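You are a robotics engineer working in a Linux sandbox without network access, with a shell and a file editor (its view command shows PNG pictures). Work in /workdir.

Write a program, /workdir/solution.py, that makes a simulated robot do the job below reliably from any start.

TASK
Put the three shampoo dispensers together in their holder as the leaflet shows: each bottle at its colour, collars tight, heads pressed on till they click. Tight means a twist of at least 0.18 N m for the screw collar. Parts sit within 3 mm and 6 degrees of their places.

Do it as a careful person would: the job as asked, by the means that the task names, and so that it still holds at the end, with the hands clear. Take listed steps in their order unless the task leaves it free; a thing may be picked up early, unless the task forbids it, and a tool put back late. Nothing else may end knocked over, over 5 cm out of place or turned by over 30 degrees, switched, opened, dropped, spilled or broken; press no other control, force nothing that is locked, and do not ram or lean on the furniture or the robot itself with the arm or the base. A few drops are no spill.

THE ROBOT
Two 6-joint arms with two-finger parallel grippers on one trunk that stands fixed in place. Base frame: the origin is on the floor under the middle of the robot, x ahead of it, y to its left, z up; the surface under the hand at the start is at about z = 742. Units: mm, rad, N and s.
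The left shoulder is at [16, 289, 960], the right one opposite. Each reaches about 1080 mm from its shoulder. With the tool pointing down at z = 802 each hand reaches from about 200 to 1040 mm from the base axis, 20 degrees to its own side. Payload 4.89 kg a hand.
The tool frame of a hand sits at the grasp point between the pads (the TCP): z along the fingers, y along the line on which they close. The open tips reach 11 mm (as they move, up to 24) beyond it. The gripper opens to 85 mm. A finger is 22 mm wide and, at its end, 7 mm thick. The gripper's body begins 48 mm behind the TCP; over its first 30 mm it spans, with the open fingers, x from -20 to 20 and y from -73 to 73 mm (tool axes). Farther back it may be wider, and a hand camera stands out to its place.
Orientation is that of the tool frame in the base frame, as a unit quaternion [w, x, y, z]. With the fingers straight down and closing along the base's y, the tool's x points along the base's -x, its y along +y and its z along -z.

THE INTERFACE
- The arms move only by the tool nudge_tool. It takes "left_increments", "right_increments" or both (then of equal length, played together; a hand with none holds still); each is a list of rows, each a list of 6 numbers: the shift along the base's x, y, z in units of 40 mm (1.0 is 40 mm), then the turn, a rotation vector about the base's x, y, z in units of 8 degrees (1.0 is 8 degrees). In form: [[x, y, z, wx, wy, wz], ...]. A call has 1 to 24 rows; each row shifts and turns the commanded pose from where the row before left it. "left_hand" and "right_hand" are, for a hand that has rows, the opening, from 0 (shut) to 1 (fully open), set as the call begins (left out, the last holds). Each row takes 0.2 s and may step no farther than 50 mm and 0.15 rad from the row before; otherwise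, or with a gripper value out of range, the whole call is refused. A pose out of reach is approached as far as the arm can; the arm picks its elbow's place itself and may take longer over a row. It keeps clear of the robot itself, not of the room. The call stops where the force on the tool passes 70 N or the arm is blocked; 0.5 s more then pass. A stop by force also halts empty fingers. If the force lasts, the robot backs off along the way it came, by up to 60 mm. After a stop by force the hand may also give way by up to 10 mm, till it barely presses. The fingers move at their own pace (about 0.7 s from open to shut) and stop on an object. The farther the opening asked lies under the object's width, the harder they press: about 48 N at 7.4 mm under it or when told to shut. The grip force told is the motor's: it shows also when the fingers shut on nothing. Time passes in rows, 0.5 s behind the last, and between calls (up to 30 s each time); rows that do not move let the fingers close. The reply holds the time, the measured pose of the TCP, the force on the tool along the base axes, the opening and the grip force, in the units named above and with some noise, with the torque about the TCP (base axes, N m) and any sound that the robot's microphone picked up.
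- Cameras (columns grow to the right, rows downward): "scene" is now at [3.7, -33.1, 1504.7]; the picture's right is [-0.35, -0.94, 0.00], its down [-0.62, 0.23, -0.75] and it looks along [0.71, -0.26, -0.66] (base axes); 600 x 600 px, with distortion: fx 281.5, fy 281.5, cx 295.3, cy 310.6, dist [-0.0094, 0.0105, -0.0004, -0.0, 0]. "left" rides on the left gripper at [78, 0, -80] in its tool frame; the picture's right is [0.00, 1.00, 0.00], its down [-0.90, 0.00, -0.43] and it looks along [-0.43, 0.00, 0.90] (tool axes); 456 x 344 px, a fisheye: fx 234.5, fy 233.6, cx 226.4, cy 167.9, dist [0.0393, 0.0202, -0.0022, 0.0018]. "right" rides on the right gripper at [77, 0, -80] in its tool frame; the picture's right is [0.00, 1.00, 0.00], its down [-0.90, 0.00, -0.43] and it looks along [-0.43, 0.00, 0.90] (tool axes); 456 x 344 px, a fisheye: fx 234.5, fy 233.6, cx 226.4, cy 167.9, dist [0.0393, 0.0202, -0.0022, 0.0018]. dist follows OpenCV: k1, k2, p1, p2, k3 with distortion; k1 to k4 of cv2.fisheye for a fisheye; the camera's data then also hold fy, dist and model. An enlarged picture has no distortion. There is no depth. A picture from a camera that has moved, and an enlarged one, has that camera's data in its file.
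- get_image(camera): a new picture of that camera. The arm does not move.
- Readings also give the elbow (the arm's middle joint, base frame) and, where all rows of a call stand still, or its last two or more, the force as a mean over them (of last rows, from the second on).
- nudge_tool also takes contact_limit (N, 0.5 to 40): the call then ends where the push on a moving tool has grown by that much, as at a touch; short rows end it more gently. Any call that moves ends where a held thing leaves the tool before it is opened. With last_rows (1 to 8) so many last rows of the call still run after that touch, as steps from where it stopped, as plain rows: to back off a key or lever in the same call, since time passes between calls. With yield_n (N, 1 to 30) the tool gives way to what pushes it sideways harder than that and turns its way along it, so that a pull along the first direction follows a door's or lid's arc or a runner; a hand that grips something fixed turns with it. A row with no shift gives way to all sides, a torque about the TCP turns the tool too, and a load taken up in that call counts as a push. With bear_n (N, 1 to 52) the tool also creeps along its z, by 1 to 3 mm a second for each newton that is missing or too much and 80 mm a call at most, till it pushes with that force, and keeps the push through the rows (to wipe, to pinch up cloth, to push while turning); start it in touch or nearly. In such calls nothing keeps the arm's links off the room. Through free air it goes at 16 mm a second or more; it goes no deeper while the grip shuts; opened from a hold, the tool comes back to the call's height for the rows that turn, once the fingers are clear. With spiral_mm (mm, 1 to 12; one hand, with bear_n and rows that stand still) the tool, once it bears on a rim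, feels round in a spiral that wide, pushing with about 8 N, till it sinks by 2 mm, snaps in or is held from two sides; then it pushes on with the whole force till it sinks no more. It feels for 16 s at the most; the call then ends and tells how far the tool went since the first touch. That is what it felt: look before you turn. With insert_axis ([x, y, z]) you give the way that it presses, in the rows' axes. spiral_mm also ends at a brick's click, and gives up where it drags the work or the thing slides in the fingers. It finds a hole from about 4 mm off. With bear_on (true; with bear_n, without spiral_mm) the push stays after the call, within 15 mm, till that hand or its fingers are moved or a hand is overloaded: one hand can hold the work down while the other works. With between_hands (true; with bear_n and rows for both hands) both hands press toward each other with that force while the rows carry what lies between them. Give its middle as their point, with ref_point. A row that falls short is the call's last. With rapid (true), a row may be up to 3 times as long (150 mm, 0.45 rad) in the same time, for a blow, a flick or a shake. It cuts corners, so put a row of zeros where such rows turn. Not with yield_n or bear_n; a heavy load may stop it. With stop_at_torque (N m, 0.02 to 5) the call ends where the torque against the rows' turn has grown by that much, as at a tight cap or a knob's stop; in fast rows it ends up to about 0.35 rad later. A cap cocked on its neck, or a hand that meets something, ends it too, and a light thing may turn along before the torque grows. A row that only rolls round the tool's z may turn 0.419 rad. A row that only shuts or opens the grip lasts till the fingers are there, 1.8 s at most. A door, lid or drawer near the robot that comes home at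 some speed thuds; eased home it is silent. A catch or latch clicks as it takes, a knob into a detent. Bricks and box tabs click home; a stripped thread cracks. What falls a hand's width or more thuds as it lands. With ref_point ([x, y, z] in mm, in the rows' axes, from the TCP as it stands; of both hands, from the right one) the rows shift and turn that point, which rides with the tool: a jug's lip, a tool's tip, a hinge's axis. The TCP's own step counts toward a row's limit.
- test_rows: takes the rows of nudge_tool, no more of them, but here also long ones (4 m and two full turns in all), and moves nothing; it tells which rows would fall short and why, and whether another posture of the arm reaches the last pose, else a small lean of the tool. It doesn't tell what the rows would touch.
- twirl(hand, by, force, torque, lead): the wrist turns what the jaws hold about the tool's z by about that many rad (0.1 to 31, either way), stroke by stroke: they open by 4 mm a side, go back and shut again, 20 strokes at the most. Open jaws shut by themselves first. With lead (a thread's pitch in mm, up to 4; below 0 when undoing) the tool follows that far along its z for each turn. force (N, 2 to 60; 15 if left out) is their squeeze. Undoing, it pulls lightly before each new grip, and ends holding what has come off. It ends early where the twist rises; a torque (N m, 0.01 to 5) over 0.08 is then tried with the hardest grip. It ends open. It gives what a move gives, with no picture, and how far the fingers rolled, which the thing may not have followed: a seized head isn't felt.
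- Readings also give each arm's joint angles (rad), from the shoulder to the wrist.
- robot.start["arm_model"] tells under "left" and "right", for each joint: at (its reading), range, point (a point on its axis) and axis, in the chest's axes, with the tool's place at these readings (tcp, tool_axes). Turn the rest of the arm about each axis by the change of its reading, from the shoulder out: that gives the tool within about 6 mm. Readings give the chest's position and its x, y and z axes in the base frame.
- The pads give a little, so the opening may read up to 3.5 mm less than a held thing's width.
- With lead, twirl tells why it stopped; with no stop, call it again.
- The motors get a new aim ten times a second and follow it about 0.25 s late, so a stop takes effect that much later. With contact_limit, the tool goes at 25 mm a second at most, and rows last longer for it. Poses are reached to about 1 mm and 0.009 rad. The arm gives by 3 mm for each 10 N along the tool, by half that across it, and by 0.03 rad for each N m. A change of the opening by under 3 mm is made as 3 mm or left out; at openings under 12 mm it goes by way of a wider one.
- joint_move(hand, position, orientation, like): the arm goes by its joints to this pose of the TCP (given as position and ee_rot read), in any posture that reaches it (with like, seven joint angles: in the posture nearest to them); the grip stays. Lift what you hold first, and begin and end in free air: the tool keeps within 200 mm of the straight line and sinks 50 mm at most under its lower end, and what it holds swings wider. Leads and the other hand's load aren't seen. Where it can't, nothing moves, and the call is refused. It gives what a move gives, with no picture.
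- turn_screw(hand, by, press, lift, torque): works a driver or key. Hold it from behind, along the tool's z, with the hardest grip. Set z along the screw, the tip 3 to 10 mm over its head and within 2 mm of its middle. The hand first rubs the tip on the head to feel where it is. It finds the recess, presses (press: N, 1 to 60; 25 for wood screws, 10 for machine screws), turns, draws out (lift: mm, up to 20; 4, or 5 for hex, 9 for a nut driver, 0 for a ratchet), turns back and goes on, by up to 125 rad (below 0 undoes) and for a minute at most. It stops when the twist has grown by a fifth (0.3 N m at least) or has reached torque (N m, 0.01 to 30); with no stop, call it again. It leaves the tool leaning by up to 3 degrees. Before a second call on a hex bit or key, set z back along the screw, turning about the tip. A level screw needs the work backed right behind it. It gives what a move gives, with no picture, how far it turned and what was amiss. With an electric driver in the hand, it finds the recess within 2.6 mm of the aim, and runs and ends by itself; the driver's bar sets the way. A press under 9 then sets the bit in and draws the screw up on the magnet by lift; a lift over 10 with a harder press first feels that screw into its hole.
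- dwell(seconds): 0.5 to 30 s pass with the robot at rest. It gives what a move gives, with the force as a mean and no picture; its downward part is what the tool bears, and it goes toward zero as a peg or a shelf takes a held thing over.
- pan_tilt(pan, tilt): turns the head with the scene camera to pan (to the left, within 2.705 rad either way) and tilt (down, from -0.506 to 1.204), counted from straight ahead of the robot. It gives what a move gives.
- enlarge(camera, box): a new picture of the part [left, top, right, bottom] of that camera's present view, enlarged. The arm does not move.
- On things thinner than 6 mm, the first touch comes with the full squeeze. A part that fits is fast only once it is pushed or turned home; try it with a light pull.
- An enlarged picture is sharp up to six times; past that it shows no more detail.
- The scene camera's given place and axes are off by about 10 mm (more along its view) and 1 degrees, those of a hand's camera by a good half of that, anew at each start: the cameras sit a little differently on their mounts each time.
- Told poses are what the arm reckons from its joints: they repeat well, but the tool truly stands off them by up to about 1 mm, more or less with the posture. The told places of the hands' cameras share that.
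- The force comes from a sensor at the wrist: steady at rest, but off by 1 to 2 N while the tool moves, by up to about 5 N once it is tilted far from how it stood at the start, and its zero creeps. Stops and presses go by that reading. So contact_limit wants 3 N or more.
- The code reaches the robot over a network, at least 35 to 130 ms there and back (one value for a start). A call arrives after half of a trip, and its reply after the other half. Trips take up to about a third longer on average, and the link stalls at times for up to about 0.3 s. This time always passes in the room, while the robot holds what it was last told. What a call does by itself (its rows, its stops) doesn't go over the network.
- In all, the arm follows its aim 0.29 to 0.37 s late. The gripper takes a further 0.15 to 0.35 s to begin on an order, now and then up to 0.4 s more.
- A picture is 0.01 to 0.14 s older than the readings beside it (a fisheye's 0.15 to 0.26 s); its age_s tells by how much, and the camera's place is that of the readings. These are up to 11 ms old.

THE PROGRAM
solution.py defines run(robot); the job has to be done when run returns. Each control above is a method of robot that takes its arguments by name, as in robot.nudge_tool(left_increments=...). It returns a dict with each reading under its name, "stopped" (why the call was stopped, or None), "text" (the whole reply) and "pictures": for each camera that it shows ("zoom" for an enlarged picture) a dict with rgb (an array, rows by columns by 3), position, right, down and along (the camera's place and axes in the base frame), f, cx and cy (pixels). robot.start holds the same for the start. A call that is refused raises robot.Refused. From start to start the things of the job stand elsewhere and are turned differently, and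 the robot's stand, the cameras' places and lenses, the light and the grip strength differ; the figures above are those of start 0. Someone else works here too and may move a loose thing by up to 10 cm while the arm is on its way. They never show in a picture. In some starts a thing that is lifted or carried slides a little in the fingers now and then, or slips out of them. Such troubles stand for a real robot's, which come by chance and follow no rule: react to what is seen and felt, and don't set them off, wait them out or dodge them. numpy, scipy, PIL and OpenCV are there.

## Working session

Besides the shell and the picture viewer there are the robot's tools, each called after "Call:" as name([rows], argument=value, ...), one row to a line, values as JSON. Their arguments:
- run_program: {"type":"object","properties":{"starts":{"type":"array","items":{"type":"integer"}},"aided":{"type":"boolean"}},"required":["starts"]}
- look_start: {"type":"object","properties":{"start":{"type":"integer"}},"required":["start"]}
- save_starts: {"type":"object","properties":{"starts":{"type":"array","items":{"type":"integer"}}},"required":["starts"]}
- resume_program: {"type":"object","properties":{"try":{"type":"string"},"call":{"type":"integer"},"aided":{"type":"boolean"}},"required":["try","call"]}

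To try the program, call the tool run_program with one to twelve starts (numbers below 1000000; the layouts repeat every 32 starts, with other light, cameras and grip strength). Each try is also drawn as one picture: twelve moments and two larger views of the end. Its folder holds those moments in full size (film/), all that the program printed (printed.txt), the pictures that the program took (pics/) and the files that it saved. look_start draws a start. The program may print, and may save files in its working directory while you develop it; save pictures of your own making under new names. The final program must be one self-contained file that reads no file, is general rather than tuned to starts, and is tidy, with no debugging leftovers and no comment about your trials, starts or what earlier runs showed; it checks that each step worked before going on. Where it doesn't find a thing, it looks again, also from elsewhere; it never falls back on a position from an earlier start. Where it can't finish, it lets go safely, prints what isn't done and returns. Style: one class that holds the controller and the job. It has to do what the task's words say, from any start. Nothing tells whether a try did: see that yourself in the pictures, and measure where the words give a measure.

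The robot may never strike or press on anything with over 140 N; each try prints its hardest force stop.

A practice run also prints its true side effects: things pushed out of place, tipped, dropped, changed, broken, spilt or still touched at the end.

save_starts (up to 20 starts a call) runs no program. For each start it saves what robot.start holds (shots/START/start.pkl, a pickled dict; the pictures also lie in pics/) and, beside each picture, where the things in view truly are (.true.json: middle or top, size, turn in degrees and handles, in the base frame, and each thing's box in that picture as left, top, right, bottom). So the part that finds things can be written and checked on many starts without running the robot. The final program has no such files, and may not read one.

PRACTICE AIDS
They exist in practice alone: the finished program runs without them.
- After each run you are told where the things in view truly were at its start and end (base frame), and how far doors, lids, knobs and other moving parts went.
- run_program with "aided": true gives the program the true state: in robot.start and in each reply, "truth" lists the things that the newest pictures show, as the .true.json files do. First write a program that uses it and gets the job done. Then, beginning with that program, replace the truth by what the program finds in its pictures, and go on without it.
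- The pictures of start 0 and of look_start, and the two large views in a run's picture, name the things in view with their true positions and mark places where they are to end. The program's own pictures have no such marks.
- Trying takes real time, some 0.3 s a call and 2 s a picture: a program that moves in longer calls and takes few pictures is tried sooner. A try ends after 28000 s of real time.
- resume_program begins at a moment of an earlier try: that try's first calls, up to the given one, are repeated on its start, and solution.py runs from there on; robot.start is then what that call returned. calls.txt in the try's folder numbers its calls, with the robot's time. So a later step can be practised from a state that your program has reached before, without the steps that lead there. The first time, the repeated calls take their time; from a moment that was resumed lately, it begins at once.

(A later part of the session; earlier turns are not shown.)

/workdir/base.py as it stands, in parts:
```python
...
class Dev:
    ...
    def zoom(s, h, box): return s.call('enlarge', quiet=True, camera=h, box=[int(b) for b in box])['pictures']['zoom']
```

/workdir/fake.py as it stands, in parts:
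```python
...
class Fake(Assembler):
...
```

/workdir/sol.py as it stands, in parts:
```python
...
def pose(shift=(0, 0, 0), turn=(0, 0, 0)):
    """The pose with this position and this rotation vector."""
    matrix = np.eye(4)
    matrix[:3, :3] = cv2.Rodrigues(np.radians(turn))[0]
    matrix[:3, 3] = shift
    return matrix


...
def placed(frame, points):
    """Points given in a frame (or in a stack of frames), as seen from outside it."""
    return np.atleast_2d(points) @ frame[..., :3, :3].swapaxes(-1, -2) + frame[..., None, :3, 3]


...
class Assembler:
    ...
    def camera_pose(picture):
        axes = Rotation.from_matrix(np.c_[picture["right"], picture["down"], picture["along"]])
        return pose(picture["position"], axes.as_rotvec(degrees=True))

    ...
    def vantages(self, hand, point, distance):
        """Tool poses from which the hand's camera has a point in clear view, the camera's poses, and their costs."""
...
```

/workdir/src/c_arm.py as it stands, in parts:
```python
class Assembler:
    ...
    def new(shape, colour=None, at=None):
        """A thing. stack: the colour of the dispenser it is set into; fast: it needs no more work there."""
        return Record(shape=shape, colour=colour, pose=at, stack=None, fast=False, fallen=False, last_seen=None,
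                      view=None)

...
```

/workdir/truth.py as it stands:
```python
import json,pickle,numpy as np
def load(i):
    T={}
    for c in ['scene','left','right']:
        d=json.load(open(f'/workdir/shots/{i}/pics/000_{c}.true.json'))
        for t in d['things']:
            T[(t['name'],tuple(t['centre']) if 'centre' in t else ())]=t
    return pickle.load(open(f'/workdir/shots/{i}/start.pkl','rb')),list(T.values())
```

```bash
cd /workdir; sed -n 1,270p src/f_job.py
```

```text
    def lose(self, part, fallen=False):
        part.last_seen, part.pose, part.stack, part.fast = self.middle(part), None, None, False
        part.fallen |= fallen

    def hunt(self, part):
        """Looks for a lost part where it was last seen, then farther off; a second view has to bear it out."""
        trays = [tray.pose[:3, 3] for tray in self.trays]
        likeliest = trays if part.last_seen is None else [part.last_seen]
        for centre in likeliest + trays + [place + offset for offset in grid(200, 200) for place in likeliest]:
            for view in self.views(self.ground(centre) + (0, 0, 50), 130 + part.shape.radius, 2):
                if self.at_seat(part, view) or self.detect(part, [view], 130) and any(
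                        self.detect(part, [closer], 20, witnesses=[view])
                        for closer in self.views(self.middle(part), part.shape.radius + 20, 2)):
                    part.fallen = part.pose[2, 2] < 0.99
                    part.pose = part.pose if part.fallen else self.level(part.pose)
                    return
                part.pose = None
            part.fallen = True
        raise RuntimeError(f"a {part.shape.name} is not to be seen")

    def at_seat(self, part, view):
        """Whether a lost part shows at one of the seats that wait for it."""
        for colour, seat in self.seats(part).items():
            part.pose = seat
            if self.fit([part], [view], part.shape.play, tries=6) > self.MATCH + 0.1:
                part.stack, part.fallen = colour, False
                part.fast = part.pose[2, 3] - seat[2, 3] < 1.5 if part.shape is HEAD else part.shape is not COLLAR
                return True
        part.pose = None
        return False

    def confirm(self, hand, part, spread):
        """Takes a close look at a part and corrects its pose; a part that is not there counts as lost."""
        view = self.look(hand, self.middle(part), part.shape.radius + 12)
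        if self.fit([part], [view], spread, tries=6) < self.MATCH:
            self.lose(part)
            raise RuntimeError(f"a {part.shape.name} is not where it was")

    def dispenser_shows(self, colour, view):
        """Whether a view shows the holder and one dispenser in it as they should be; corrects their poses."""
        stack = self.stacked(colour)
        if self.fit([self.holder, *self.stacked()], [view], (3, 3, 0.5, 0, 0, 1.5), tries=3) < self.MATCH:
            return False
        return (not stack or self.fit(stack, [view], (1, 1, 0.1, 0, 0, 2), blur=0.8) > self.MATCH
                or self.fit(stack[-1:], [view], stack[-1].shape.play, tries=6) > self.MATCH)

    def review(self, hand, colour):
        """Takes a close look at a dispenser or its pocket before or while working on it."""
        height, reach = (130, 90) if self.stacked(colour) else (40, 130)
        view = self.look(hand, placed(self.holder.pose, (POCKETS[colour], 0, height))[0], reach)
        if not self.dispenser_shows(colour, view):
            self.seek(self.holder, self.holder.pose[:3, 3], 120, looks=3)
            if self.stacked(colour):
                self.inspect(colour)
            raise RuntimeError(f"the {colour} dispenser's place did not look as expected")
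        return view

    def inspect(self, colour):
        """Looks a dispenser over from above; its top part counts as lost if no view shows it there."""
        top = self.stacked(colour)[-1]
        if not any(self.dispenser_shows(colour, view) and self.fit([top], [view], top.shape.play, tries=6) > self.MATCH
                   for view in self.views(self.middle(top), 90, 4)):
            self.lose(top)

    # ---------------------------------------------------------------- choosing how to take a part

    def seat(self, shape, colour):
        """Where a part of this shape is to be set into a dispenser, with a spout to the holder's front."""
        below = [self.holder.pose @ pose((POCKETS[colour], 0, 0))] + [part.pose for part in self.stacked(colour)]
        base = below[0 if shape is BOTTLE else 1 if shape is PUMP else 2]
        return self.level(self.holder.pose, placed(base, (0, 0, shape.seat))[0]) @ spun(-90)

    def seats(self, part):
        """The seats that wait for a part, by colour."""
        rank = [shape is part.shape for shape in ORDER].index(True)
        return {colour: self.seat(part.shape, colour) for colour in HUES
                if len(self.stacked(colour)) == rank and (rank or part.colour == colour)}

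    def grasps(self, part):
        """Tool poses that grip a part, in its own frame, by kind and heading; each kind's width; their costs."""
        tools, widths, costs = [], [], []
        for rank, (low, high, width, middle, headings) in enumerate(part.shape.bands):
            allowed = np.isin(HEADINGS, headings) & (part.fallen or not middle)
            for lean in np.r_[LEANS, LEANS + 180, -90, 90]:
                sin, cos = np.sin(np.radians(lean)), np.cos(np.radians(lean))
                tips = (11 * sin, 0, low + 11 * abs(sin) if cos > 0 else high - 11 * abs(sin))
                tool = pose(tips) @ attitude(0, lean) @ raised(-self.tip(width))
                tools.append([pose((middle, 0, 0), (0, 0, a)) @ tool for a in HEADINGS])
                widths.append(width)
                costs.append(np.where(allowed, rank + 2 * abs(sin), np.inf))
        return np.array(tools), np.array(widths), np.array(costs)

    def off_ground(self, tools, width):
        """Tool poses raised as far as the finger tips need to clear the ground."""
        tools = tools.reshape(-1, 4, 4).copy()
        lowest = placed(tools, block((-11, 11), [0], [self.tip(width)]))[..., 2].min(1)
        tools[:, 2, 3] += np.clip(self.ground(tools[0, :3, 3])[2] + 2.5 - lowest, 0, 9)
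        return tools

    def lift(self, shape, at):
        """How far straight over a pose a part is free: more for a pump in a bottle, less for a part on top of one."""
        in_holder = self.distance(np.r_[at[:2, 3], self.table + 20][None], [self.holder])[0] < -15 and at[2, 2] > 0.9
        return shape.depth + self.HOVER if in_holder else self.LIFT

    def screened(self, hand, tools, point):
        """A cost for the tool poses from which things nearby hide a point from the hand's camera."""
        screens = [thing for thing in self.known() if self.distance(point[None], [thing])[0] > 12]
        return 2 * ~self.in_sight((tools @ self.mount[hand])[:, :3, 3], point, screens, margin=8)

    def holds(self, part, at):
        """What it costs to take or to leave a part at a pose, by hand, kind of grasp and heading."""
        grasps, widths, costs = self.grasps(part)
        lift = 0 if part.stack and part.shape is COLLAR else self.lift(part.shape, at)
        table = np.full((len(HANDS), *costs.shape), np.inf)
        for (k, hand), width in product(enumerate(HANDS), set(widths)):
            level = np.isfinite(costs) & (widths == width)[:, None] & (abs((at @ grasps)[..., 2, 1]) < 0.27)
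            if level.any():
                tools = self.off_ground(at @ grasps[level], width)
                tips = placed(tools, (0, 0, self.tip(width))).mean((0, 1))
                table[k, level] = costs[level] + 6 * abs(tools[:, 2, 1])
                table[k, level] += self.strain(hand, raised(lift) @ tools, width, [part])
                for back in (0, self.STAND_OFF / 2, self.STAND_OFF):
                    way = tools @ raised(-back)
                    table[k, level] += (self.strain(hand, way, width + 14, [part]) + self.screened(hand, way, tips)) / 2
        return self.varied(table)

    def link(self, shape, source, target):
        """The cheapest way of one hand from one (pose, holds) of a shape to another, or to one that looks the same."""
        period = shape.rests[0][1]
        turns = range(0, len(HEADINGS), period // 15 or 1)
        ends = np.array([target[0] @ spun(HEADINGS[k]) for k in turns])
        costs = np.stack([source[1] + np.roll(target[1], -k, axis=2) for k in turns], -1)
        costs += norm(turn_between(source[0], ends), axis=1) / (30 if period == 90 else 400)
        *hold, turn = np.unravel_index(costs.argmin(), costs.shape)
        return Record(cost=costs.min(), hold=tuple(hold), end=ends[turn])

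    def stand_in(self, source, target):
        """A pump in a bottle that can go on to the target and make room for the one at the source, and its way."""
        for pump in [part for part in self.stacked() if part.shape is PUMP and self.stacked(part.stack)[-1] is part]:
            stop = pump.pose, self.holds(pump, pump.pose)
            way = self.link(PUMP, stop, target)
            if np.isfinite(way.cost + self.link(PUMP, source, stop).cost):
                return pump, way
        return None

    def stopover(self, part, source, target):
        """A way to a free spot between the trays, from where the other hand or another grasp can take a part on."""
        shape, best, least = part.shape, None, np.inf
        spots = placed(self.leaflet.pose, block(range(-360, 361, 40), range(-400, -159, 40), [20]))
        room = shape.radius + 15 if part.fallen else 50
        spots = spots[np.minimum(*(self.distance(spots - (0, 0, z), self.known([part])) for z in (0, 10))) > room]
        ways = sum(norm(spots - end[0][:3, 3], axis=1) ** 2 for end in (source, target)) ** 0.5
        spots = spots[np.argsort(self.varied(ways / 200 + self.chance.random(len(spots)) / 2))]
        standing, lying = self.rests(shape)[:2]
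        rests = [lying] if shape is PUMP else [standing, lying] if part.fallen else [standing]
        for spot, (rest, period) in product(spots[:5 if part.fallen else 10], rests):
            for yaw in range(0, period or 1, 45):
                at = pose(self.ground(spot), (0, 0, yaw)) @ rest
                stop = at, self.holds(part, at)
                way = self.link(shape, source, stop)
                cost = way.cost + min(self.link(shape, stop, target).cost, 60 - 20 * at[2, 2])
                if cost < least:
                    best, least = way, cost
        if best is None:
            raise RuntimeError(f"no hand can take a {shape.name} from where it is")
        return best

    # ---------------------------------------------------------------- the steps of the job

    def check_hold(self):
        if self.held and self.opening(self.held.hand) < self.held.width - 5:
            part, self.held = self.held.part, None
            self.lose(part, fallen=True)
            raise RuntimeError(f"a {part.shape.name} slipped out of the fingers")

    def install(self, shape):
        """Takes the next part of a shape to its dispenser, or part of the way there."""
        loose = [part for part in self.parts if part.shape is shape and not part.stack]
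        loose = [self.held.part] if self.held else loose
        sources = [(part.pose, self.held.holds if self.held else self.holds(part, part.pose)) for part in loose]
        seats = {colour: at for part in loose for colour, at in self.seats(part).items()}
        targets = {colour: (at, self.holds(loose[0], at)) for colour, at in seats.items()}
        ways = {(k, colour): self.link(shape, sources[k], targets[colour])
                for k, part in enumerate(loose) for colour in self.seats(part)}
        pairings = [list(enumerate(order)) for order in permutations(seats, len(loose))
                    if set(enumerate(order)) <= set(ways)]
        pairs = min(pairings, key=lambda pairs: sum(min(ways[pair].cost, 30) for pair in pairs))
        k, colour = max(pairs, key=lambda pair: (np.isfinite(ways[pair].cost), targets[pair[1]][1].min()))
        part, way = loose[k], ways[k, colour]
        if np.isinf(way.cost) and shape is PUMP and not self.held:
            part, way = self.stand_in(sources[k], targets[colour]) or (part, way)
        if np.isinf(way.cost) or self.held and self.held.attempts > 3:
            way, colour = self.stopover(part, sources[k], targets[colour]), None
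        if not self.held:
            self.pick(part, way.hold)
        self.put(way.end, colour)

    def take(self, part, hold):
        """Grips a part in the given way (hand, kind of grasp, heading); returns the hand, the grasp and its width."""
        grasps, widths, _ = self.grasps(part)
        hand, grasp, width = list(HANDS)[hold[0]], grasps[hold[1:]], widths[hold[1]]
        self.travel(hand, part.pose @ grasp @ raised(-self.STAND_OFF), width + 14)
        spread = (3, 3, 2, 4, 4, 5) if part.fallen or part.stack else (3, 3, 0.5, 0.2, 0.2, 5)
        self.confirm(hand, part, spread)
        goal = self.off_ground(part.pose @ grasp, width)[0]
        self.way_out = width + 14
        self.line(hand, goal @ raised(-50))
        self.settle(hand, goal, contact_limit=8)
        self.confirm(hand, part, np.divide(spread, 3))
        self.grip(hand, width - 8)
        if not width - 4.5 < self.opening(hand) < width + 2:
            raise RuntimeError(f"the fingers did not close properly on a {part.shape.name}")
        return hand, grasp, width

    def pick(self, part, hold):
        """Takes a part and lifts it."""
        hand, grasp, width = self.take(part, hold)
        grip, part.stack, part.fast = inv(self.tool(hand)) @ part.pose, None, False
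        centred = pose((0, placed(inv(grasp) - grip, (0, 0, grasp[2, 3]))[0, 1], 0)) @ grip
        holds = np.full((len(HANDS), *self.grasps(part)[2].shape), np.inf)
        holds[hold] = 0
        self.held = Record(hand=hand, part=part, width=width, grip=centred, holds=holds, attempts=0,
                           clear=part.pose[2, 3] + self.lift(part.shape, part.pose))
        self.withdraw()

    def outlook(self, over, colour):
        """A tool pose near the given one from which a dispenser or its pocket shows past the part in the hand."""
        hand, below = self.held.hand, self.stacked(colour)[-2:] or [self.holder]
        shifts = block((0, -25, -50, -75, 50, 110, 170), (0, -70, 70), (0, 25, 100))
        shifts = placed(self.level(over, (0, 0, 0)), shifts)
        tools = np.array([pose(shift) @ over for shift in shifts])
        costs = self.strain(hand, tools, self.held.width, laden=True) + norm(shifts, axis=1) / 80
        for k in np.flatnonzero(np.isfinite(costs)):
            eye = tools[k] @ self.mount[hand]
            load = self.new(self.held.part.shape, at=tools[k] @ self.held.grip)
            screens = [load, *self.fingers(tools[k], self.held.width)]
            for thing in below:
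                points = self.outline(thing, eye[:3, 3])[0]
                seen = self.in_sight(points, eye[:3, 3], screens) & (unit(placed(inv(eye), points))[:, 2] > 0.8)
                costs[k] += 5 * np.mean(~seen) / len(below)
        return tools[self.varied(costs).argmin()]

    def look_in_hand(self):
        """Corrects how the part sits in the fingers, if it has slid; tells whether it could be made out."""
        hand, part = self.held.hand, self.held.part
        view, axes = self.look(hand, self.middle(part), part.shape.radius + 15), self.level(self.tool(hand))
        steady, kept = self.fit([part], [view], (0.3, 0.3, 0.3, 0.1, 0.1, 2), axes=axes, blur=0.7), part.pose
        spread = np.multiply((3, 0.5, 4, 0.7, 5, 4), self.held.attempts)
        slid = self.fit([part], [view], spread, tries=20 * self.held.attempts - 10, axes=axes)
        part.pose = part.pose if slid > steady + 0.04 else kept
        self.held.grip = inv(self.tool(hand)) @ part.pose
        return max(steady, slid) > min(0.4, 2 * self.seen_edges([part], view)[3])

    def put(self, end, colour):
        """Sets the part in the hand down at a pose: into the dispenser of a colour, or without one on the ground."""
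        hand, part, shape = self.held.hand, self.held.part, self.held.part.shape
        height = self.HOVER + (shape.depth if colour else 15)
        over = raised(height) @ end @ inv(self.held.grip)
        self.held.attempts += 1
        self.travel(hand, self.outlook(over, colour) if colour else over)
        slack = 0 if self.look_in_hand() else 15
        if colour and slack:
            raise RuntimeError(f"the {shape.name} cannot be made out in the fingers")
        if colour:
            turned = inv(self.seat(shape, colour)) @ end
            self.review(hand, colour)
            end = self.seat(shape, colour) @ turned
        goal, clicks = end @ inv(self.held.grip), self.clicks
        self.travel(hand, raised(height) @ goal)
        self.way_out, self.held.clear = self.held.width + 12, end[2, 3] + height
```

```bash
cd /workdir; sed -n 270,510p src/f_job.py; cat dev.py build.sh
```

```text
        self.way_out, self.held.clear = self.held.width + 12, end[2, 3] + height
        self.settle(hand, raised(height - 9) @ goal, contact_limit=6)
        stiff = shape is HEAD and bool(colour)
        self.shift(hand, (0, 0, end[2, 3] - 1 - slack - part.pose[2, 3]),
                   step=2 if stiff or slack else 10, contact_limit=15 if stiff else 6)
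        if stiff and 8 < part.pose[2, 3] - end[2, 3] < shape.depth + 2:
            self.play(hand, [np.eye(4)], still=2, bear_n=16, spiral_mm=3, insert_axis=[0, 0, -1])
        short = part.pose[2, 3] - end[2, 3]
        if short > 10 + slack:
            raise RuntimeError(f"a {shape.name} met something {short:.0f} mm over its place")
        self.held = None
        self.withdraw()
        part.pose, part.fallen = raised(max(short, 0) * stiff) @ end, end[2, 2] < 0.9
        self.confirm(hand, part, (1.5, 1.5, 3, 2, 2, 4) if colour else (4, 4, 2, 2, 2, 5))
        if colour:
            self.accept(part, colour, raised(np.clip(part.pose[2, 3] - end[2, 3], 0, 10 * stiff)) @ end)
            part.fast = shape is BOTTLE or shape is PUMP or shape is HEAD and self.clicks > clicks

    def set_aside(self):
        """Sets the part in the hand down on a free spot."""
        here = self.held.part.pose, self.held.holds
        self.put(self.stopover(self.held.part, here, here).end, None)

    def accept(self, part, colour, seat):
        """Counts a part as set into a dispenser if it was seen at its seat."""
        if norm(placed(part.pose - seat, part.shape.middle)) > 3.5 or part.pose[2, 2] < np.cos(np.radians(5)):
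            raise RuntimeError(f"the {colour} {part.shape.name} does not sit right")
        part.pose, part.stack = self.level(part.pose, seat[:3, 3]), colour

    def twisting(self, collar):
        """The hand and grasp for the longest free stroke on a collar, and how far it may turn back and forward."""
        (grasps, widths, _), table, runs = self.grasps(collar), self.holds(collar, collar.pose), []
        for k, kind in np.argwhere(np.isfinite(table).any(2)):
            entry = table[k, kind].argmin()
            costs = self.strain(list(HANDS)[k], collar.pose @ grasps[kind], widths[kind] + 12, [collar])
            barred = np.roll(costs > costs.min() + 1.2, -entry)
            back, forward = (HEADINGS[np.r_[side, True].argmax()] for side in (barred[1:], barred[:0:-1]))
            runs.append((min(back + forward, 360) / (3 + table[k, kind, entry]), k, kind, entry, back, forward))
        _, k, kind, entry, back, forward = max(runs, default=(0,) * 6)
        if back + forward < 30:
            raise RuntimeError(f"no hand can turn the {collar.stack} collar")
        return list(HANDS)[k], grasps[kind, entry], widths[kind], back, forward

    def wind(self, hand, collar, angle, step=7.5, **options):
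        """Turns a hand clockwise about a collar's axis, following the thread."""
        start = pose(-collar.pose[:3, 3]) @ self.tool(hand)
        angles = np.linspace(0, -angle, int(abs(angle) / step) + 2)
        path = [pose((0, 0, self.THREAD_PITCH * a / 360), (0, 0, a)) @ start for a in angles]
        return self.play(hand, path, **options)

    def collar_gap(self, hand, collar):
        """How far a collar is seen to stand over its place when screwed home."""
        view, bottle = self.review(hand, collar.stack), self.stacked(collar.stack)[0]
        self.fit([bottle], [view], (1, 1, 0.1, 0, 0, 2), blur=0.8)
        collar.pose = self.level(collar.pose, np.r_[bottle.pose[:2, 3], collar.pose[2, 3]])
        if self.fit([collar], [view], (0.02, 0.02, 2, 0, 0, 0), tries=4) < self.MATCH:
            self.lose(collar)
            raise RuntimeError("a collar is not on its bottle any more")
        return collar.pose[2, 3] - bottle.pose[2, 3] - self.COLLAR_HOME

    def pull_tight(self, hand, collar, width):
        """Turns a collar on in small steps with a firm grip; tells whether it bears well over the twist asked for."""
        free, twists = self.grip(hand, width + 4)[hand + "_ft_torque"][2], []
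        self.grip(hand, width - 8)
        for count in range(12):
            twists.append(self.wind(hand, collar, 2, still=2)[hand + "_ft_torque"][2] - free)
            if twists[-1] > 1.9 * self.TIGHT or count > 3 and twists[-1] < 0.6 * self.TIGHT:
                break
        self.twists[collar.stack] = max(twists)
        return max(twists) > 1.45 * self.TIGHT

    def tighten(self, collar):
        """Runs a collar down its thread in strokes, gripped so lightly that it slips at the end; pulls it tight."""
        hand, grasp, width, back, forward = self.twisting(collar)
        self.travel(hand, collar.pose @ grasp @ raised(-self.STAND_OFF), width + 12)
        gap = self.collar_gap(hand, collar)
        self.way_out, entry = width + 12, pose(-collar.pose[:3, 3]) @ collar.pose @ grasp
        self.settle(hand, collar.pose @ grasp, contact_limit=8)
        for _ in range(1900 // (back + forward) + 2):
            self.wind(hand, collar, -back, step=18, rapid=True)
            self.settle(hand, pose(collar.pose[:3, 3], (0, 0, back)) @ entry)
            start, stroke = self.tool(hand), back + forward
            last = gap < 0.7 + self.THREAD_PITCH * stroke / 360
            if last:
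                stroke = min(stroke - 12, 40 + 360 * max(gap, 0) / self.THREAD_PITCH)
            self.grip(hand, width - 3)
            if gap > 8:
                self.shift(hand, (0, 0, -1))
            if self.wind(hand, collar, stroke, stop_at_torque=0.35)["stopped"] or last:
                collar.fast = self.pull_tight(hand, collar, width)
            self.grip(hand, width + 12)
            turned = (10 - turn_between(start, self.tool(hand))[2]) % 360 - 10
            collar.pose = raised(-min(self.THREAD_PITCH * turned / 360, gap)) @ collar.pose
            self.wind(hand, collar, back - turned, step=18, rapid=True, still=2)
            gap = self.collar_gap(hand, collar)
            if collar.fast:
                break
        self.withdraw()
        collar.fast &= gap < 1.5
        if not collar.fast:
            raise RuntimeError(f"the {collar.stack} collar is not home and tight")

    def askew(self, head):
        """How far the spout of a head on its stem is turned from the holder's front."""
        return turn_between(self.seat(HEAD, head.stack), head.pose)[2]

    def aim(self, head):
        """Turns a head on its stem till its spout points to the holder's front."""
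        table = self.holds(head, head.pose)
        if np.isinf(table.min()):
            raise RuntimeError(f"no hand can turn the {head.stack} head")
        hand = self.take(head, np.unravel_index(table.argmin(), table.shape))[0]
        self.wind(hand, head, self.askew(head), step=2, stop_at_torque=0.35)
        head.pose = head.pose @ spun(-self.askew(head))
        self.withdraw()
        self.confirm(hand, head, HEAD.play)

    def press(self, head):
        """Presses a head down with the shut finger tips till it clicks, keeping its top over the stem."""
        leans, colour = np.repeat(LEANS, len(HEADINGS)), head.stack
        touches = np.array([attitude(heading, lean) @ pose((-9 * np.sign(lean), 0, -self.tip(0)))
                            for lean, heading in product(LEANS, HEADINGS)])
        tools = pose(placed(head.pose, 2 * HEAD.middle)[0]) @ touches
        costs = np.array([self.strain(hand, tools, 0, [head]) + self.strain(hand, tools @ raised(-self.STAND_OFF), 0)
                          + abs(leans) / 8 + self.effort(hand, tools) for hand in HANDS])
        k, best = np.unravel_index(self.varied(costs).argmin(), costs.shape)
        hand, clicks = list(HANDS)[k], self.clicks
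        self.travel(hand, tools[best] @ raised(-self.STAND_OFF), 0)
        self.fit([head], [self.review(hand, colour)], HEAD.play, tries=6)
        top, upright = placed(head.pose, 2 * HEAD.middle)[0], head.pose[:3, 3] + 6 * head.pose[:3, 2]
        self.way_out = 0
        self.settle(hand, pose(top + (0, 0, 4)) @ touches[best], contact_limit=8)
        pushed, force, rest = 0, 0, self.reading[hand + "_contact_force"][2]
        while pushed < 60 and force < (self.PRESS_LIMIT if self.clicks == clicks else self.PRESS_HOME):
            tips = (self.tool(hand) @ inv(touches[best]))[:3, 3]
            miss = ((upright if force > 4 else top) - tips)[:2]
            pushed += 2
            if tips[2] < top[2] - HEAD.depth or self.shift(hand, (*0.5 * miss, -2))["stopped"]:
                break
            force = self.reading[hand + "_contact_force"][2] - rest
        head.pose = raised(min((self.tool(hand) @ inv(touches[best]))[2, 3] + 1 - top[2], 0)) @ head.pose
        self.shift(hand, (0, 0, pushed), step=6)
        self.withdraw()
        self.confirm(hand, head, HEAD.play)
        head.fast = head.pose[2, 3] - self.seat(HEAD, colour)[2, 3] < (1.5 if self.clicks == clicks else 8)
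        if not head.fast:
            raise RuntimeError(f"the {colour} head did not click")

    def check_all(self):
        """Looks the finished dispensers over; tells whether all is as it should be."""
        for colour in HUES:
            head = self.stacked(colour)[-1]
            self.inspect(colour)
            head.fast = head.fast and abs(self.askew(head)) < 5
        return all(part.fast for part in self.parts)

    def next_step(self):
        """Does the first thing that is still to do, in the leaflet's order; False when all is done."""
        todo = [part for part in self.parts if not part.fast]
        if not todo:
            return not self.check_all()
        shape = todo[0].shape
        begun = next((part for part in todo if part.shape is shape and (part.stack or part.pose is None)), None)
        if begun and begun.pose is None:
            self.hunt(begun)
        elif self.held and (begun or self.held.part.shape is not shape):
            self.set_aside()
        elif not begun:
            self.install(shape)
        elif shape is COLLAR:
            self.tighten(begun)
        elif abs(self.askew(begun)) > 4:
            self.aim(begun)
        else:
            self.press(begun)
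        return True

    def advance(self):
        """Works on till one more part is fast in its place; False when all is done."""
        done = sum(part.fast for part in self.parts)
        for _ in range(8):
            if not self.next_step():
                return False
            if sum(part.fast for part in self.parts) > done:
                return True
        raise RuntimeError("the work does not get on")

    def persist(self, step, *arguments):
        """Does a step, trying it anew, and each time a little differently, when it fails."""
        for self.setbacks in range(10):
            try:
                return step(*arguments)
            except RuntimeError as trouble:
                print(f"Trying again: {trouble}.")
        return step(*arguments)

    def let_go(self):
        """Sets down what is still in the hand, and takes the hands clear."""
        if self.held and self.setbacks < 4:
            self.set_aside()
        elif self.held:
            self.shift(self.held.hand, (0, 0, self.table - self.held.part.pose[2, 3]), contact_limit=4)
            self.held, self.way_out = None, self.held.width + 12
        self.park()

    def report(self):
        """Prints what is done and what is not."""
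        for colour in HUES:
            missing = ORDER[sum(part.fast for part in self.stacked(colour)):]
            if missing:
                print(f"Not done on the {colour} dispenser: {', '.join(shape.name for shape in missing)}.")
            else:
                print(f"The {colour} dispenser is complete; its collar bore {self.twists[colour]:.2f} N m.")
        print(f"Heads heard to click: {self.clicks}.")

    def run(self):
        try:
            self.persist(self.raise_hands)
            self.persist(self.find_bench)
            for hand in sorted(HANDS, key=lambda hand: hand != self.active):
                self.persist(self.calibrate, hand)
            self.persist(self.find_parts)
            for _ in range(2 * len(self.parts)):
                if not self.persist(self.advance):
                    break
        except Exception as trouble:
            print(f"Giving up: {trouble}.")
        try:
            self.persist(self.let_go)
        except RuntimeError as trouble:
            print(f"The hands stay where they are: {trouble}.")
        self.report()


def run(robot):
    Assembler(robot).run()


# ======== development hooks (not part of the program) ========
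import time, pickle, traceback, builtins
np.set_printoptions(precision=1, suppress=True, linewidth=220)
cv2.setNumThreads(1)
def true_thing(t):
    n = t['name']
    sh = {'bottle holder': HOLDER, 'dip pump': PUMP, 'screw collar': COLLAR, 'pump head': HEAD, 'bottle tray': TRAY, 'pump tray': TRAY, 'dispenser leaflet': LEAFLET}.get(n, BOTTLE if n.endswith('pump bottle') else None)
    return sh
class Dev(Assembler):
    def __init__(s, robot):
        super().__init__(robot); s.f = open('log.txt', 'w'); s.n = 0; s.depth = 0; s.t0 = time.time(); s.truth = {}; s.pk = open('views.pkl', 'wb'); s.quiet = 0
    def log(s, *a):
        builtins.print(f'{s.n:4d} {s.reading["time_s"]:5.0f} ' + ' ' * s.depth, *a, file=s.f, flush=True)
    def call(s, control, **k):
        s.n += 1
        r = super().call(control, **k)
        if r.get('truth'): s.truth = r['truth']
        if control == 'nudge_tool':
            h = 'left' if 'left_increments' in k else 'right'; rows = np.array(k[h + '_increments'])
            extra = [l for l in r['text'].split('\n') if not l.startswith(('left_', 'right_', 'chest', 'head pan', 'time_s')) and 'joints allow' not in l]
            o = ' '.join(f'{a.replace(h, "")}={b * (85 if "hand" in a else 1):.3g}' for a, b in k.items() if 'incr' not in a and a != 'insert_axis')
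            s.log('~', h[0], len(rows), rows.sum(0) * np.repeat((40, 8), 3), o, 'p', np.array(r[h + '_position']), 'F', np.array(r.get(h + '_mean force', r[h + '_contact_force'])), 'T', list(map(float, r[h + '_ft_torque'])), 'w', r[h + '_gripper_width'], 'g', r[h + '_grasp_force'], ('!! ' + ' | '.join(extra).split('; the commanded')[0]) if extra else '')
        return r
    def state(s):
        return dict(things=[(t.shape.name if hasattr(t.shape, 'name') else [k for k in ('RIM', 'SOCKET', 'WALL') if globals()[k] is t.shape][0], t.colour, t.pose, t.stack, t.fallen) for t in [s.holder, s.leaflet, *s.trays, *s.parts, *s.fixtures]], err=dict(s.mount_error), fast=[t.fast for t in [s.holder, s.leaflet, *s.trays, *s.parts]], active=s.active, held=s.held and (s.held.hand, [p is s.held.part for p in s.parts].index(True), s.held.grip), table=s.table, reading={k: v for k, v in s.reading.items() if k not in ('pictures', 'truth', 'text')})
    def make_view(s, camera, picture, aim):
        v = super().make_view(camera, picture, aim); v.n = s.n
        pickle.dump(dict(n=s.n, hand=camera, pic={k: x for k, x in picture.items() if k != 'rgb'}, aim=aim, truth=s.truth, **s.state()), s.pk); s.pk.flush()
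        return v
    def err(s, t):
        if t.pose is None: return 'none'
        m = s.middle(t) + (t.pose[:3, 0] * 10.5 if t.shape is HEAD else 0)
        T = [x for x in s.truth if true_thing(x) is t.shape]
        txt = f'{s.middle(t)} yaw {np.degrees(np.arctan2(t.pose[1, 0], t.pose[0, 0])):.1f} tilt {np.degrees(np.arccos(min(1, t.pose[2, 2]))):.1f}'
        if T:
            x = min(T, key=lambda x: norm(m - x['centre'])); txt += f' ERR {m - x["centre"]} true yaw {x["yaw"]} tilt {x["tilt"]}'
        return txt
    def fit(s, things, views, *a, **k):
        m = s.middle(things[0]); P = things[0].pose; r = super().fit(things, views, *a, **k)
        if s.quiet: s.scores.append(f'{r:.2f}'[1:])
        else: s.log('fit', things[0].shape.name, len(things), [v.n for v in views], f'{r:.2f} share {s.seen_edges(things[:1], views[-1])[3]:.2f} moved', s.middle(things[0]) - m, turn_between(P, things[0].pose), s.err(things[0]))
        return r
    def detect(s, thing, views, *a, **k):
        s.quiet = 1; s.scores = []; r = super().detect(thing, views, *a, **k); s.quiet = 0
        s.log('detect', thing.shape.name, [v.n for v in views], *sorted(s.scores)[::-1][:4], s.err(thing)); return r
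def traced(name):
    f = getattr(Assembler, name)
    def g(s, *a, **k):
        s.log('>', name, *[x if isinstance(x, str) else x.shape.name for x in a if isinstance(x, str) or hasattr(getattr(x, 'shape', 0), 'name')], f'[{time.time() - s.t0:.0f}s cpu {time.process_time():.0f}]'); s.depth += 1
        try: return f(s, *a, **k)
        except RuntimeError as e:
            if not hasattr(e, 'told'): s.log('!! TROUBLE', e); e.told = 1; pickle.dump(s.state(), open(f'state{s.n}.pkl', 'wb'))
            raise
        finally:
            s.depth -= 1
            if name == 'calibrate': M = s.mount_error[a[0]]; s.log('mount', M[:3, 3], turn_between(np.eye(4), M) * 10, s.err(s.holder))
    setattr(Dev, name, g)
for _n in 'find_bench find_parts let_go calibrate seek stopover find_holder install pick put tighten press aim recover hunt inspect'.split():
    if hasattr(Assembler, _n): traced(_n)
def run(robot):
    d = Dev(robot)
    try: d.run()
    except Exception: d.log('!! CRASH', traceback.format_exc()); builtins.print('CRASH')
    finally: d.log('END', f'[{time.time() - d.t0:.0f}s cpu {time.process_time():.0f}]')
#!/bin/bash
cd /workdir; cat src/[a-h]_*.py > sol.py
if [ "$1" = final ]; then cp sol.py solution.py; else cat sol.py dev.py > solution.py; fi
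```

```bash
cd /workdir; ls runs/032_start1046 runs/032_start1046/film; ls runs/032_start1046/pics | wc -l; ls runs/032_start1046/pics | tail -70 | grep png | tr '\n' ' '; wc -l runs/032_start1046/calls.txt; cat runs/032_start1053/calls.txt | cut -c1-200; ls runs/032_start1053/pics
```

```text
runs/032_start1046:
calls.txt
film
film.png
pics
printed.txt
solution.py

runs/032_start1046/film:
00_0s.png
01_54s.png
02_98s.png
03_182s.png
04_289s.png
05_454s.png
06_630s.png
07_872s.png
08_1079s.png
09_1333s.png
10_1564s.png
11_1899s.png
500
752_zoom.png 756_zoom.png 758_zoom.png 760_zoom.png 762_zoom.png 764_zoom.png 766_zoom.png 768_zoom.png 772_zoom.png 774_zoom.png 779_zoom.png 783_zoom.png 786_zoom.png 788_zoom.png 790_zoom.png 794_zoom.png 797_zoom.png 799_zoom.png 803_zoom.png 805_zoom.png 807_zoom.png 810_zoom.png 812_zoom.png 815_zoom.png 818_zoom.png 820_zoom.png 822_zoom.png 824_zoom.png 827_zoom.png 830_zoom.png 832_zoom.png 834_zoom.png 836_zoom.png 838_zoom.png 841_zoom.png 793 runs/032_start1046/calls.txt
1 1.1 s nudge_tool
2 4.5 s nudge_tool
3 5.4 s nudge_tool
4 8.9 s nudge_tool
5 10.0 s pan_tilt
6 11.1 s dwell
7 11.2 s enlarge
8 12.8 s pan_tilt
9 13.9 s dwell
10 14.0 s enlarge
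11 18.1 s nudge_tool
12 18.2 s enlarge
13 24.8 s nudge_tool
14 26.3 s nudge_tool
15 26.4 s enlarge
16 29.8 s nudge_tool
17 29.9 s enlarge
18 33.7 s nudge_tool
19 33.8 s enlarge
20 36.8 s nudge_tool
21 36.9 s enlarge
22 40.1 s nudge_tool
23 40.2 s enlarge
24 43.9 s nudge_tool
25 44.0 s enlarge
26 48.1 s nudge_tool
27 48.1 s enlarge
28 54.2 s nudge_tool
000_left.json
000_left.png
000_right.json
000_right.png
000_scene.json
000_scene.png
009_zoom.json
009_zoom.png
012_zoom.json
012_zoom.png
015_zoom.json
015_zoom.png
019_zoom.json
019_zoom.png
022_zoom.json
022_zoom.png
024_zoom.json
024_zoom.png
027_zoom.json
027_zoom.png
029_zoom.json
029_zoom.png
032_zoom.json
032_zoom.png
034_zoom.json
034_zoom.png
```

```bash
cd /workdir; cat mont.py; cat vt.py | head -60; python - <<'E'
from PIL import Image, ImageDraw
import glob
fs=sorted(glob.glob('runs/032_start1053/pics/*zoom.png'))
fs=['runs/032_start1053/pics/000_scene.png']+fs
W=400
m=Image.new('RGB',(W*4,W*3))
for i,f in enumerate(fs):
    im=Image.open(f).convert('RGB').resize((W,W)); ImageDraw.Draw(im).text((4,4),f.split('/')[-1],fill=(255,0,0)); m.paste(im,(i%4*W,i//4*W))
m.save('v/m.png')
E
```

```text
import sys,cv2,numpy as np
# usage: mont.py out cols size files...
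out,cols,size=sys.argv[1],int(sys.argv[2]),int(sys.argv[3])
ims=[]
for f in sys.argv[4:]:
    im=cv2.imread(f); s=size/max(im.shape[:2])
    im=cv2.resize(im,None,fx=s,fy=s,interpolation=cv2.INTER_AREA if s<1 else cv2.INTER_CUBIC)
    cv2.putText(im,f.split('/')[-1][:-4],(3,14),0,0.5,(0,0,255),1)
    ims.append(im)
H=max(i.shape[0] for i in ims);W=max(i.shape[1] for i in ims)
ims=[cv2.copyMakeBorder(i,0,H-i.shape[0],0,W-i.shape[1],cv2.BORDER_CONSTANT) for i in ims]
while len(ims)%cols: ims.append(np.zeros_like(ims[0]))
cv2.imwrite(out,np.vstack([np.hstack(ims[i:i+cols]) for i in range(0,len(ims),cols)]))
import pickle,sys,time,json
from sol import *
np.set_printoptions(precision=2,suppress=True,linewidth=200)
def V():
    return Assembler(Record(start=pickle.load(open('/workdir/shots/0/start.pkl','rb'))))
def mkview(v,o):
    h=o['hand']
    if h!='scene': v.reading.update({h+'_position':o['pos'],h+'_ee_rot':Rotation.from_matrix(o['R']).as_quat(scalar_first=True),h+'_gripper_width':o['w']})
    w=v.make_view(h,o['pic'],o.get('aim')); w.rgb=o['pic']['rgb']; return w
def thing(t):
    n=t['name']
    sh={'bottle holder':HOLDER,'dip pump':PUMP,'screw collar':COLLAR,'pump head':HEAD,'bottle tray':TRAY,'pump tray':TRAY,'dispenser leaflet':LEAFLET}.get(n,BOTTLE if n.endswith('pump bottle') else None)
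    if not sh: return None
    T=pose([*t['centre'][:2],t['foot_top_z'][0]],(0,0,t['yaw']))
    if sh is HEAD: T=T@spun(-90)@pose((-10.5,0,0))
    return Assembler.new(sh,n.split()[0] if sh is BOTTLE else 'white' if sh.name in('pump','head') else 'black',T)
def draw(v,w,things,k=2):
    im=cv2.resize(w.rgb[:,:,::-1],None,fx=k,fy=k,interpolation=cv2.INTER_CUBIC)
    for t in things:
        if t.pose is None: continue
        P,A,L,sh=v.seen_edges([t],w)
        if not len(P): continue
        off,sure,_=v.match(w,P,A,0.2)
        for u,s in zip((v.project(w,P)+.5)*k-.5,sure): cv2.circle(im,(int(u[0]*16),int(u[1]*16)),12,(0,255,0) if s>.5 else (0,0,255),-1,cv2.LINE_AA,4)
    return im
def mont(ims,cols,name='v/m.png'):
    ims=list(ims)
    while len(ims)%cols: ims.append(ims[0]*0)
    cv2.imwrite(name,np.vstack([np.hstack(ims[i:i+cols]) for i in range(0,len(ims),cols)]))

import glob,os,sol
def restore(st,v=None):
    v=v or V(); v.reading.update(st['reading']); v.table=st['table']; v.mount_error=dict(st['err'])
    fixed=[v.holder,v.leaflet,*v.trays,*v.parts]
    for t,(n,c,P,stack,fallen) in zip(fixed,st['things']): t.pose,t.stack,t.fallen=P,stack,fallen
    v.fixtures=[v.new(getattr(sol,n),at=P) for n,c,P,_,_ in st['things'][len(fixed):]]
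    if st.get('held'): h,i,g=st['held']; v.held=Record(hand=h,part=v.parts[i],grip=g)
    v.active=st.get('active')
    return v
def state(d,n): return restore(pickle.load(open(f'{d}/state{n}.pkl','rb')))
def views(d):
    f=open(d+'/views.pkl','rb'); out={}; pics=sorted(glob.glob(d+'/pics/*zoom.png'),key=lambda p:int(os.path.basename(p).split('_')[0]))
    for p in pics:
        try: o=pickle.load(f)
        except EOFError: break
        o['path']=p; out[o['n']]=o
    return out
def at(d,n):
    o=views(d)[n]; v=restore(o); o['pic']['rgb']=cv2.imread(o['path'])[:,:,::-1].copy()
    w=v.make_view(o['hand'],o['pic'],o['aim']); w.rgb=o['pic']['rgb']; w.truth=o['truth']; return v,w
```

View /workdir/v/m.png

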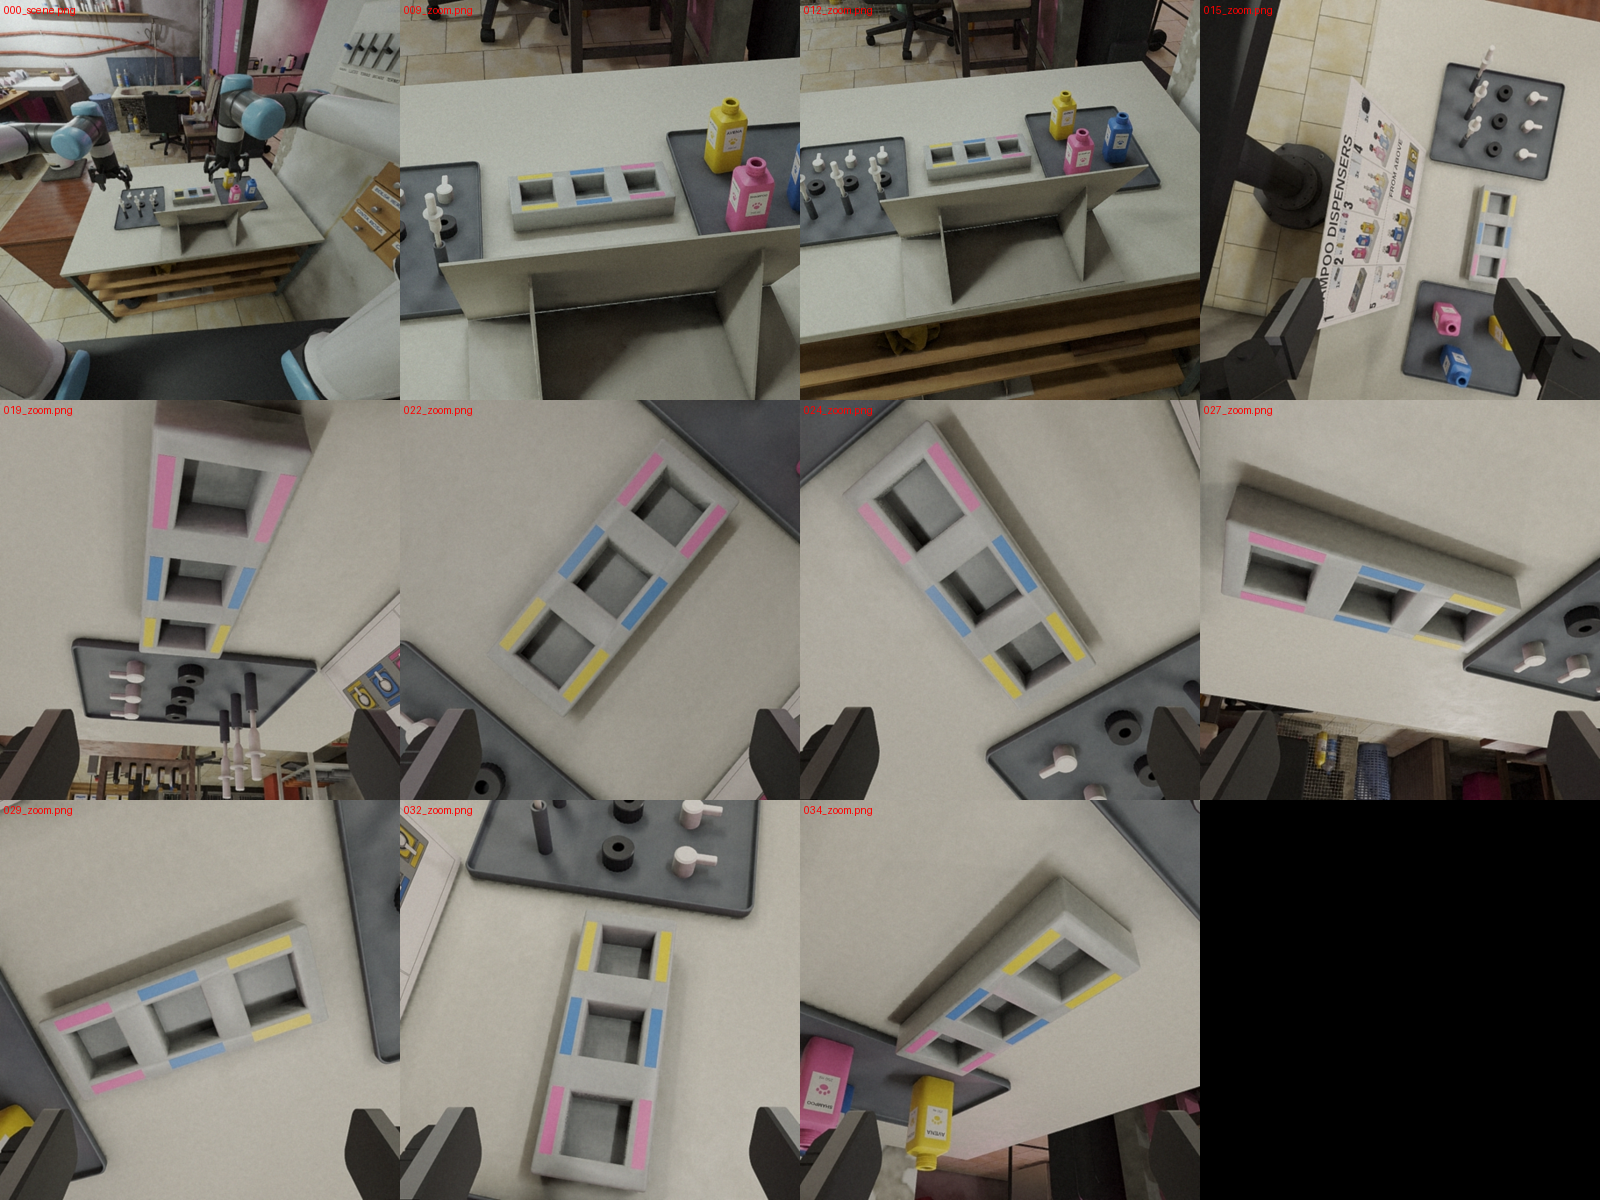

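```bash
cd /workdir; export OMP_NUM_THREADS=1 OPENBLAS_NUM_THREADS=1; cat runs/032_start1053/pics/034_zoom.json; echo; cat fake.py | head -70; ls shots | tr '\n' ' '
```

```text
{"position": [661.1, 149.2, 969.7], "right": [0.7086, 0.7056, 0.0049], "down": [0.3429, -0.3506, 0.8716], "along": [0.6166, -0.616, -0.4903], "f": 433.9, "cx": 231.2, "cy": 287.5, "age_s": 0.24}
"""planning-only simulator: perfect kinematics and vision"""
import sys,copy
from vt import *
import truth
class Fake(Assembler):
    def __init__(s,i,seed=0,verbose=False):
        st,T=truth.load(i); super().__init__(Record(start=st)); s.verbose=verbose; s.t=0; s.ev=[]; s.rng=np.random.default_rng(seed); s.chance=np.random.default_rng(seed)
        th=[t for t in map(thing,T) if t]; s.missing=[]
        s.table=[t for t in th if t.shape is HOLDER][0].pose[2,3]
        s.raise_hands()
        for p in [s.holder,s.leaflet,*s.trays,*s.parts]:
            c=[t for t in th if t.shape is p.shape and (p.shape is not BOTTLE or t.colour==p.colour)]
            if c: p.pose=c[0].pose; th=[t for t in th if t is not c[0]]
            else: s.missing.append(p.shape.name)
        yaw=[t['yaw'] for t in T if t['name']=='dip pump'][0]; s.missing=[m for m in s.missing if m not in('tray','leaflet')]
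        mean=lambda sh:np.r_[np.mean([p.pose[:2,3] for p in s.parts if p.shape is sh and p.pose is not None],0),s.table]
        for k,P in enumerate([pose(mean(BOTTLE),(0,0,yaw))@pose((-8,-22,0)),pose(mean(COLLAR),(0,0,yaw))@pose((0,5,0))]):
            c=[t for t in map(thing,T) if t and t.shape is TRAY and norm((t.pose-P)[:3,3])<100]; s.trays[k].pose=c[0].pose if c else P
        if s.leaflet.pose is None: s.leaflet.pose=s.trays[1].pose@pose((-292,272,0))
        if s.missing: return
        s.place_wall(5); s.fixtures+=[s.new(RIM,at=t.pose) for t in s.trays]+[s.new(SOCKET,at=p.pose) for p in s.parts if p.shape is PUMP]
    def call(s,control,**k):
        if control!='nudge_tool': return s.reading
        h='left' if 'left_increments' in k else 'right'; T=s.tool(h)
        for r in np.array(k[h+'_increments']):
            lim=3 if k.get('rapid') else 1
            assert norm(r[:3])*40<=50*lim and np.radians(norm(r[3:])*8)<=.15*lim,r
            T=pose(T[:3,3]+r[:3]*40,r[3:]*8)@pose(-T[:3,3])@T; s.t+=max(.2,norm(r[:3])*40/25 if 'contact_limit' in k else 0)
            j=s.joints(h,T)[0]
            if not j[2]>.1 or abs(j[5])>3.05: s.ev.append('REACH')
        s.t+=.6
        s.reading.update({h+'_position':T[:3,3],h+'_ee_rot':np.roll(Rotation.from_matrix(T[:3,:3]).as_quat(),1),'stopped':None})
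        if h+'_hand' in k:
            w=k[h+'_hand']*85; s.reading[h+'_gripper_width']=w+8 if round(w+8) in (50,27,12,36,25) else w
        if s.held: s.held.part.pose=s.tool(s.held.hand)@s.held.grip
        if s.way_out==0: s.clicks+=1
        return s.reading
    def confirm(s,*a): pass
    def review(s,*a): pass
    def look_in_hand(s): return True
    def glance(s,*a): pass
    def inspect(s,c): next(s.views(s.middle(s.stacked(c)[-1]),90,1))
    def look(s,*a): pass
    def fit(s,*a,**k): return 1
    def collar_gap(s,hand,c): return c.pose[2,3]-s.stacked(c.stack)[0].pose[2,3]-s.COLLAR_HOME
    def pull_tight(s,hand,c,w): return s.collar_gap(hand,c)<.3
    def twisting(s,c):
        r=super().twisting(c); s.ev.append(f'T{r[0][0]}{s.lean(r[1])}/{r[3]+r[4]}'); return r
    def lean(s,T): return round(np.degrees(np.arctan2(-T[2,0],-T[2,2])))
    def pick(s,part,hold):
        g=s.grasps(part); s.ev.append(f'{part.shape.name[0].upper()}{"lr"[hold[0]]}{s.lean(g[0][hold[1:]])}'+'n'*int(g[1][hold[1]]==27)); super().pick(part,hold)
    def stand_in(s,*a): s.ev.append('STANDIN'); return super().stand_in(*a)
    def stopover(s,*a): s.ev.append('RELAY'); return super().stopover(*a)
    def next_step(s):
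        try: return super().next_step()
        except RuntimeError as e: s.ev.append(f'<{e}>'); raise
    def go(s):
        try:
            for _ in range(50):
                if not s.persist(s.next_step): s.park(); return 'ok'
            return 'LOOP'
        except RuntimeError as e: return 'FAIL'
sol.print=lambda *a:None
def one(i):
    t=time.time(); f=Fake(i)
    if f.missing: return f'{i} missing {f.missing}'
    r=f.go(); return f'{i} {r} {f.t:.0f}s cpu{time.time()-t:.0f} '+' '.join(e for k,e in enumerate(f.ev) if e not in('REACH',) or f.ev[k-1]!=e)
if __name__=='__main__':
    from multiprocessing import Pool
    with Pool(2) as p:
0 1 10 11 12 13 14 15 16 17 18 19 2 20 21 22 23 24 25 26 27 28 29 3 30 31 4 5 6 7 8 9 
```

Call:
save_starts(starts=[1053,1046])

```text
shots/1053: start.pkl, pics/000_scene.true.json, pics/000_right.true.json, pics/000_left.true.json
shots/1046: start.pkl, pics/000_scene.true.json, pics/000_right.true.json, pics/000_left.true.json
```

```bash
cd /workdir; export OMP_NUM_THREADS=1 OPENBLAS_NUM_THREADS=1; cat > t.py <<'E'
from fake import *
f=Fake(1053)
print(f.missing, f.holder.pose[:3,3], f.leaflet.pose[:3,3])
pic=json.load(open('runs/032_start1053/pics/034_zoom.json'))
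T=f.camera_pose(pic)@inv(f.mount['right'])
for p in f.parts: p.pose=None
f.fixtures=f.fixtures[:1]
centre = placed(f.holder.pose, np.array([0, 0, 40]))[0]
def n():
    c=np.r_[f.vantages('left',centre,250)[2],f.vantages('left',centre,330)[2]]; print(np.isfinite(c).sum(), (c<c.min()+.7).sum())
n()
f.reading.update({'right_position':T[:3,3],'right_ee_rot':np.roll(Rotation.from_matrix(T[:3,:3]).as_quat(),1)})
print(T[:3,3]); n()
E
python t.py
```

```text
[] [865. -65. 736.] [ 566. -105.  736.]
46 46
[738.02  72.16 950.23]
6 6
```

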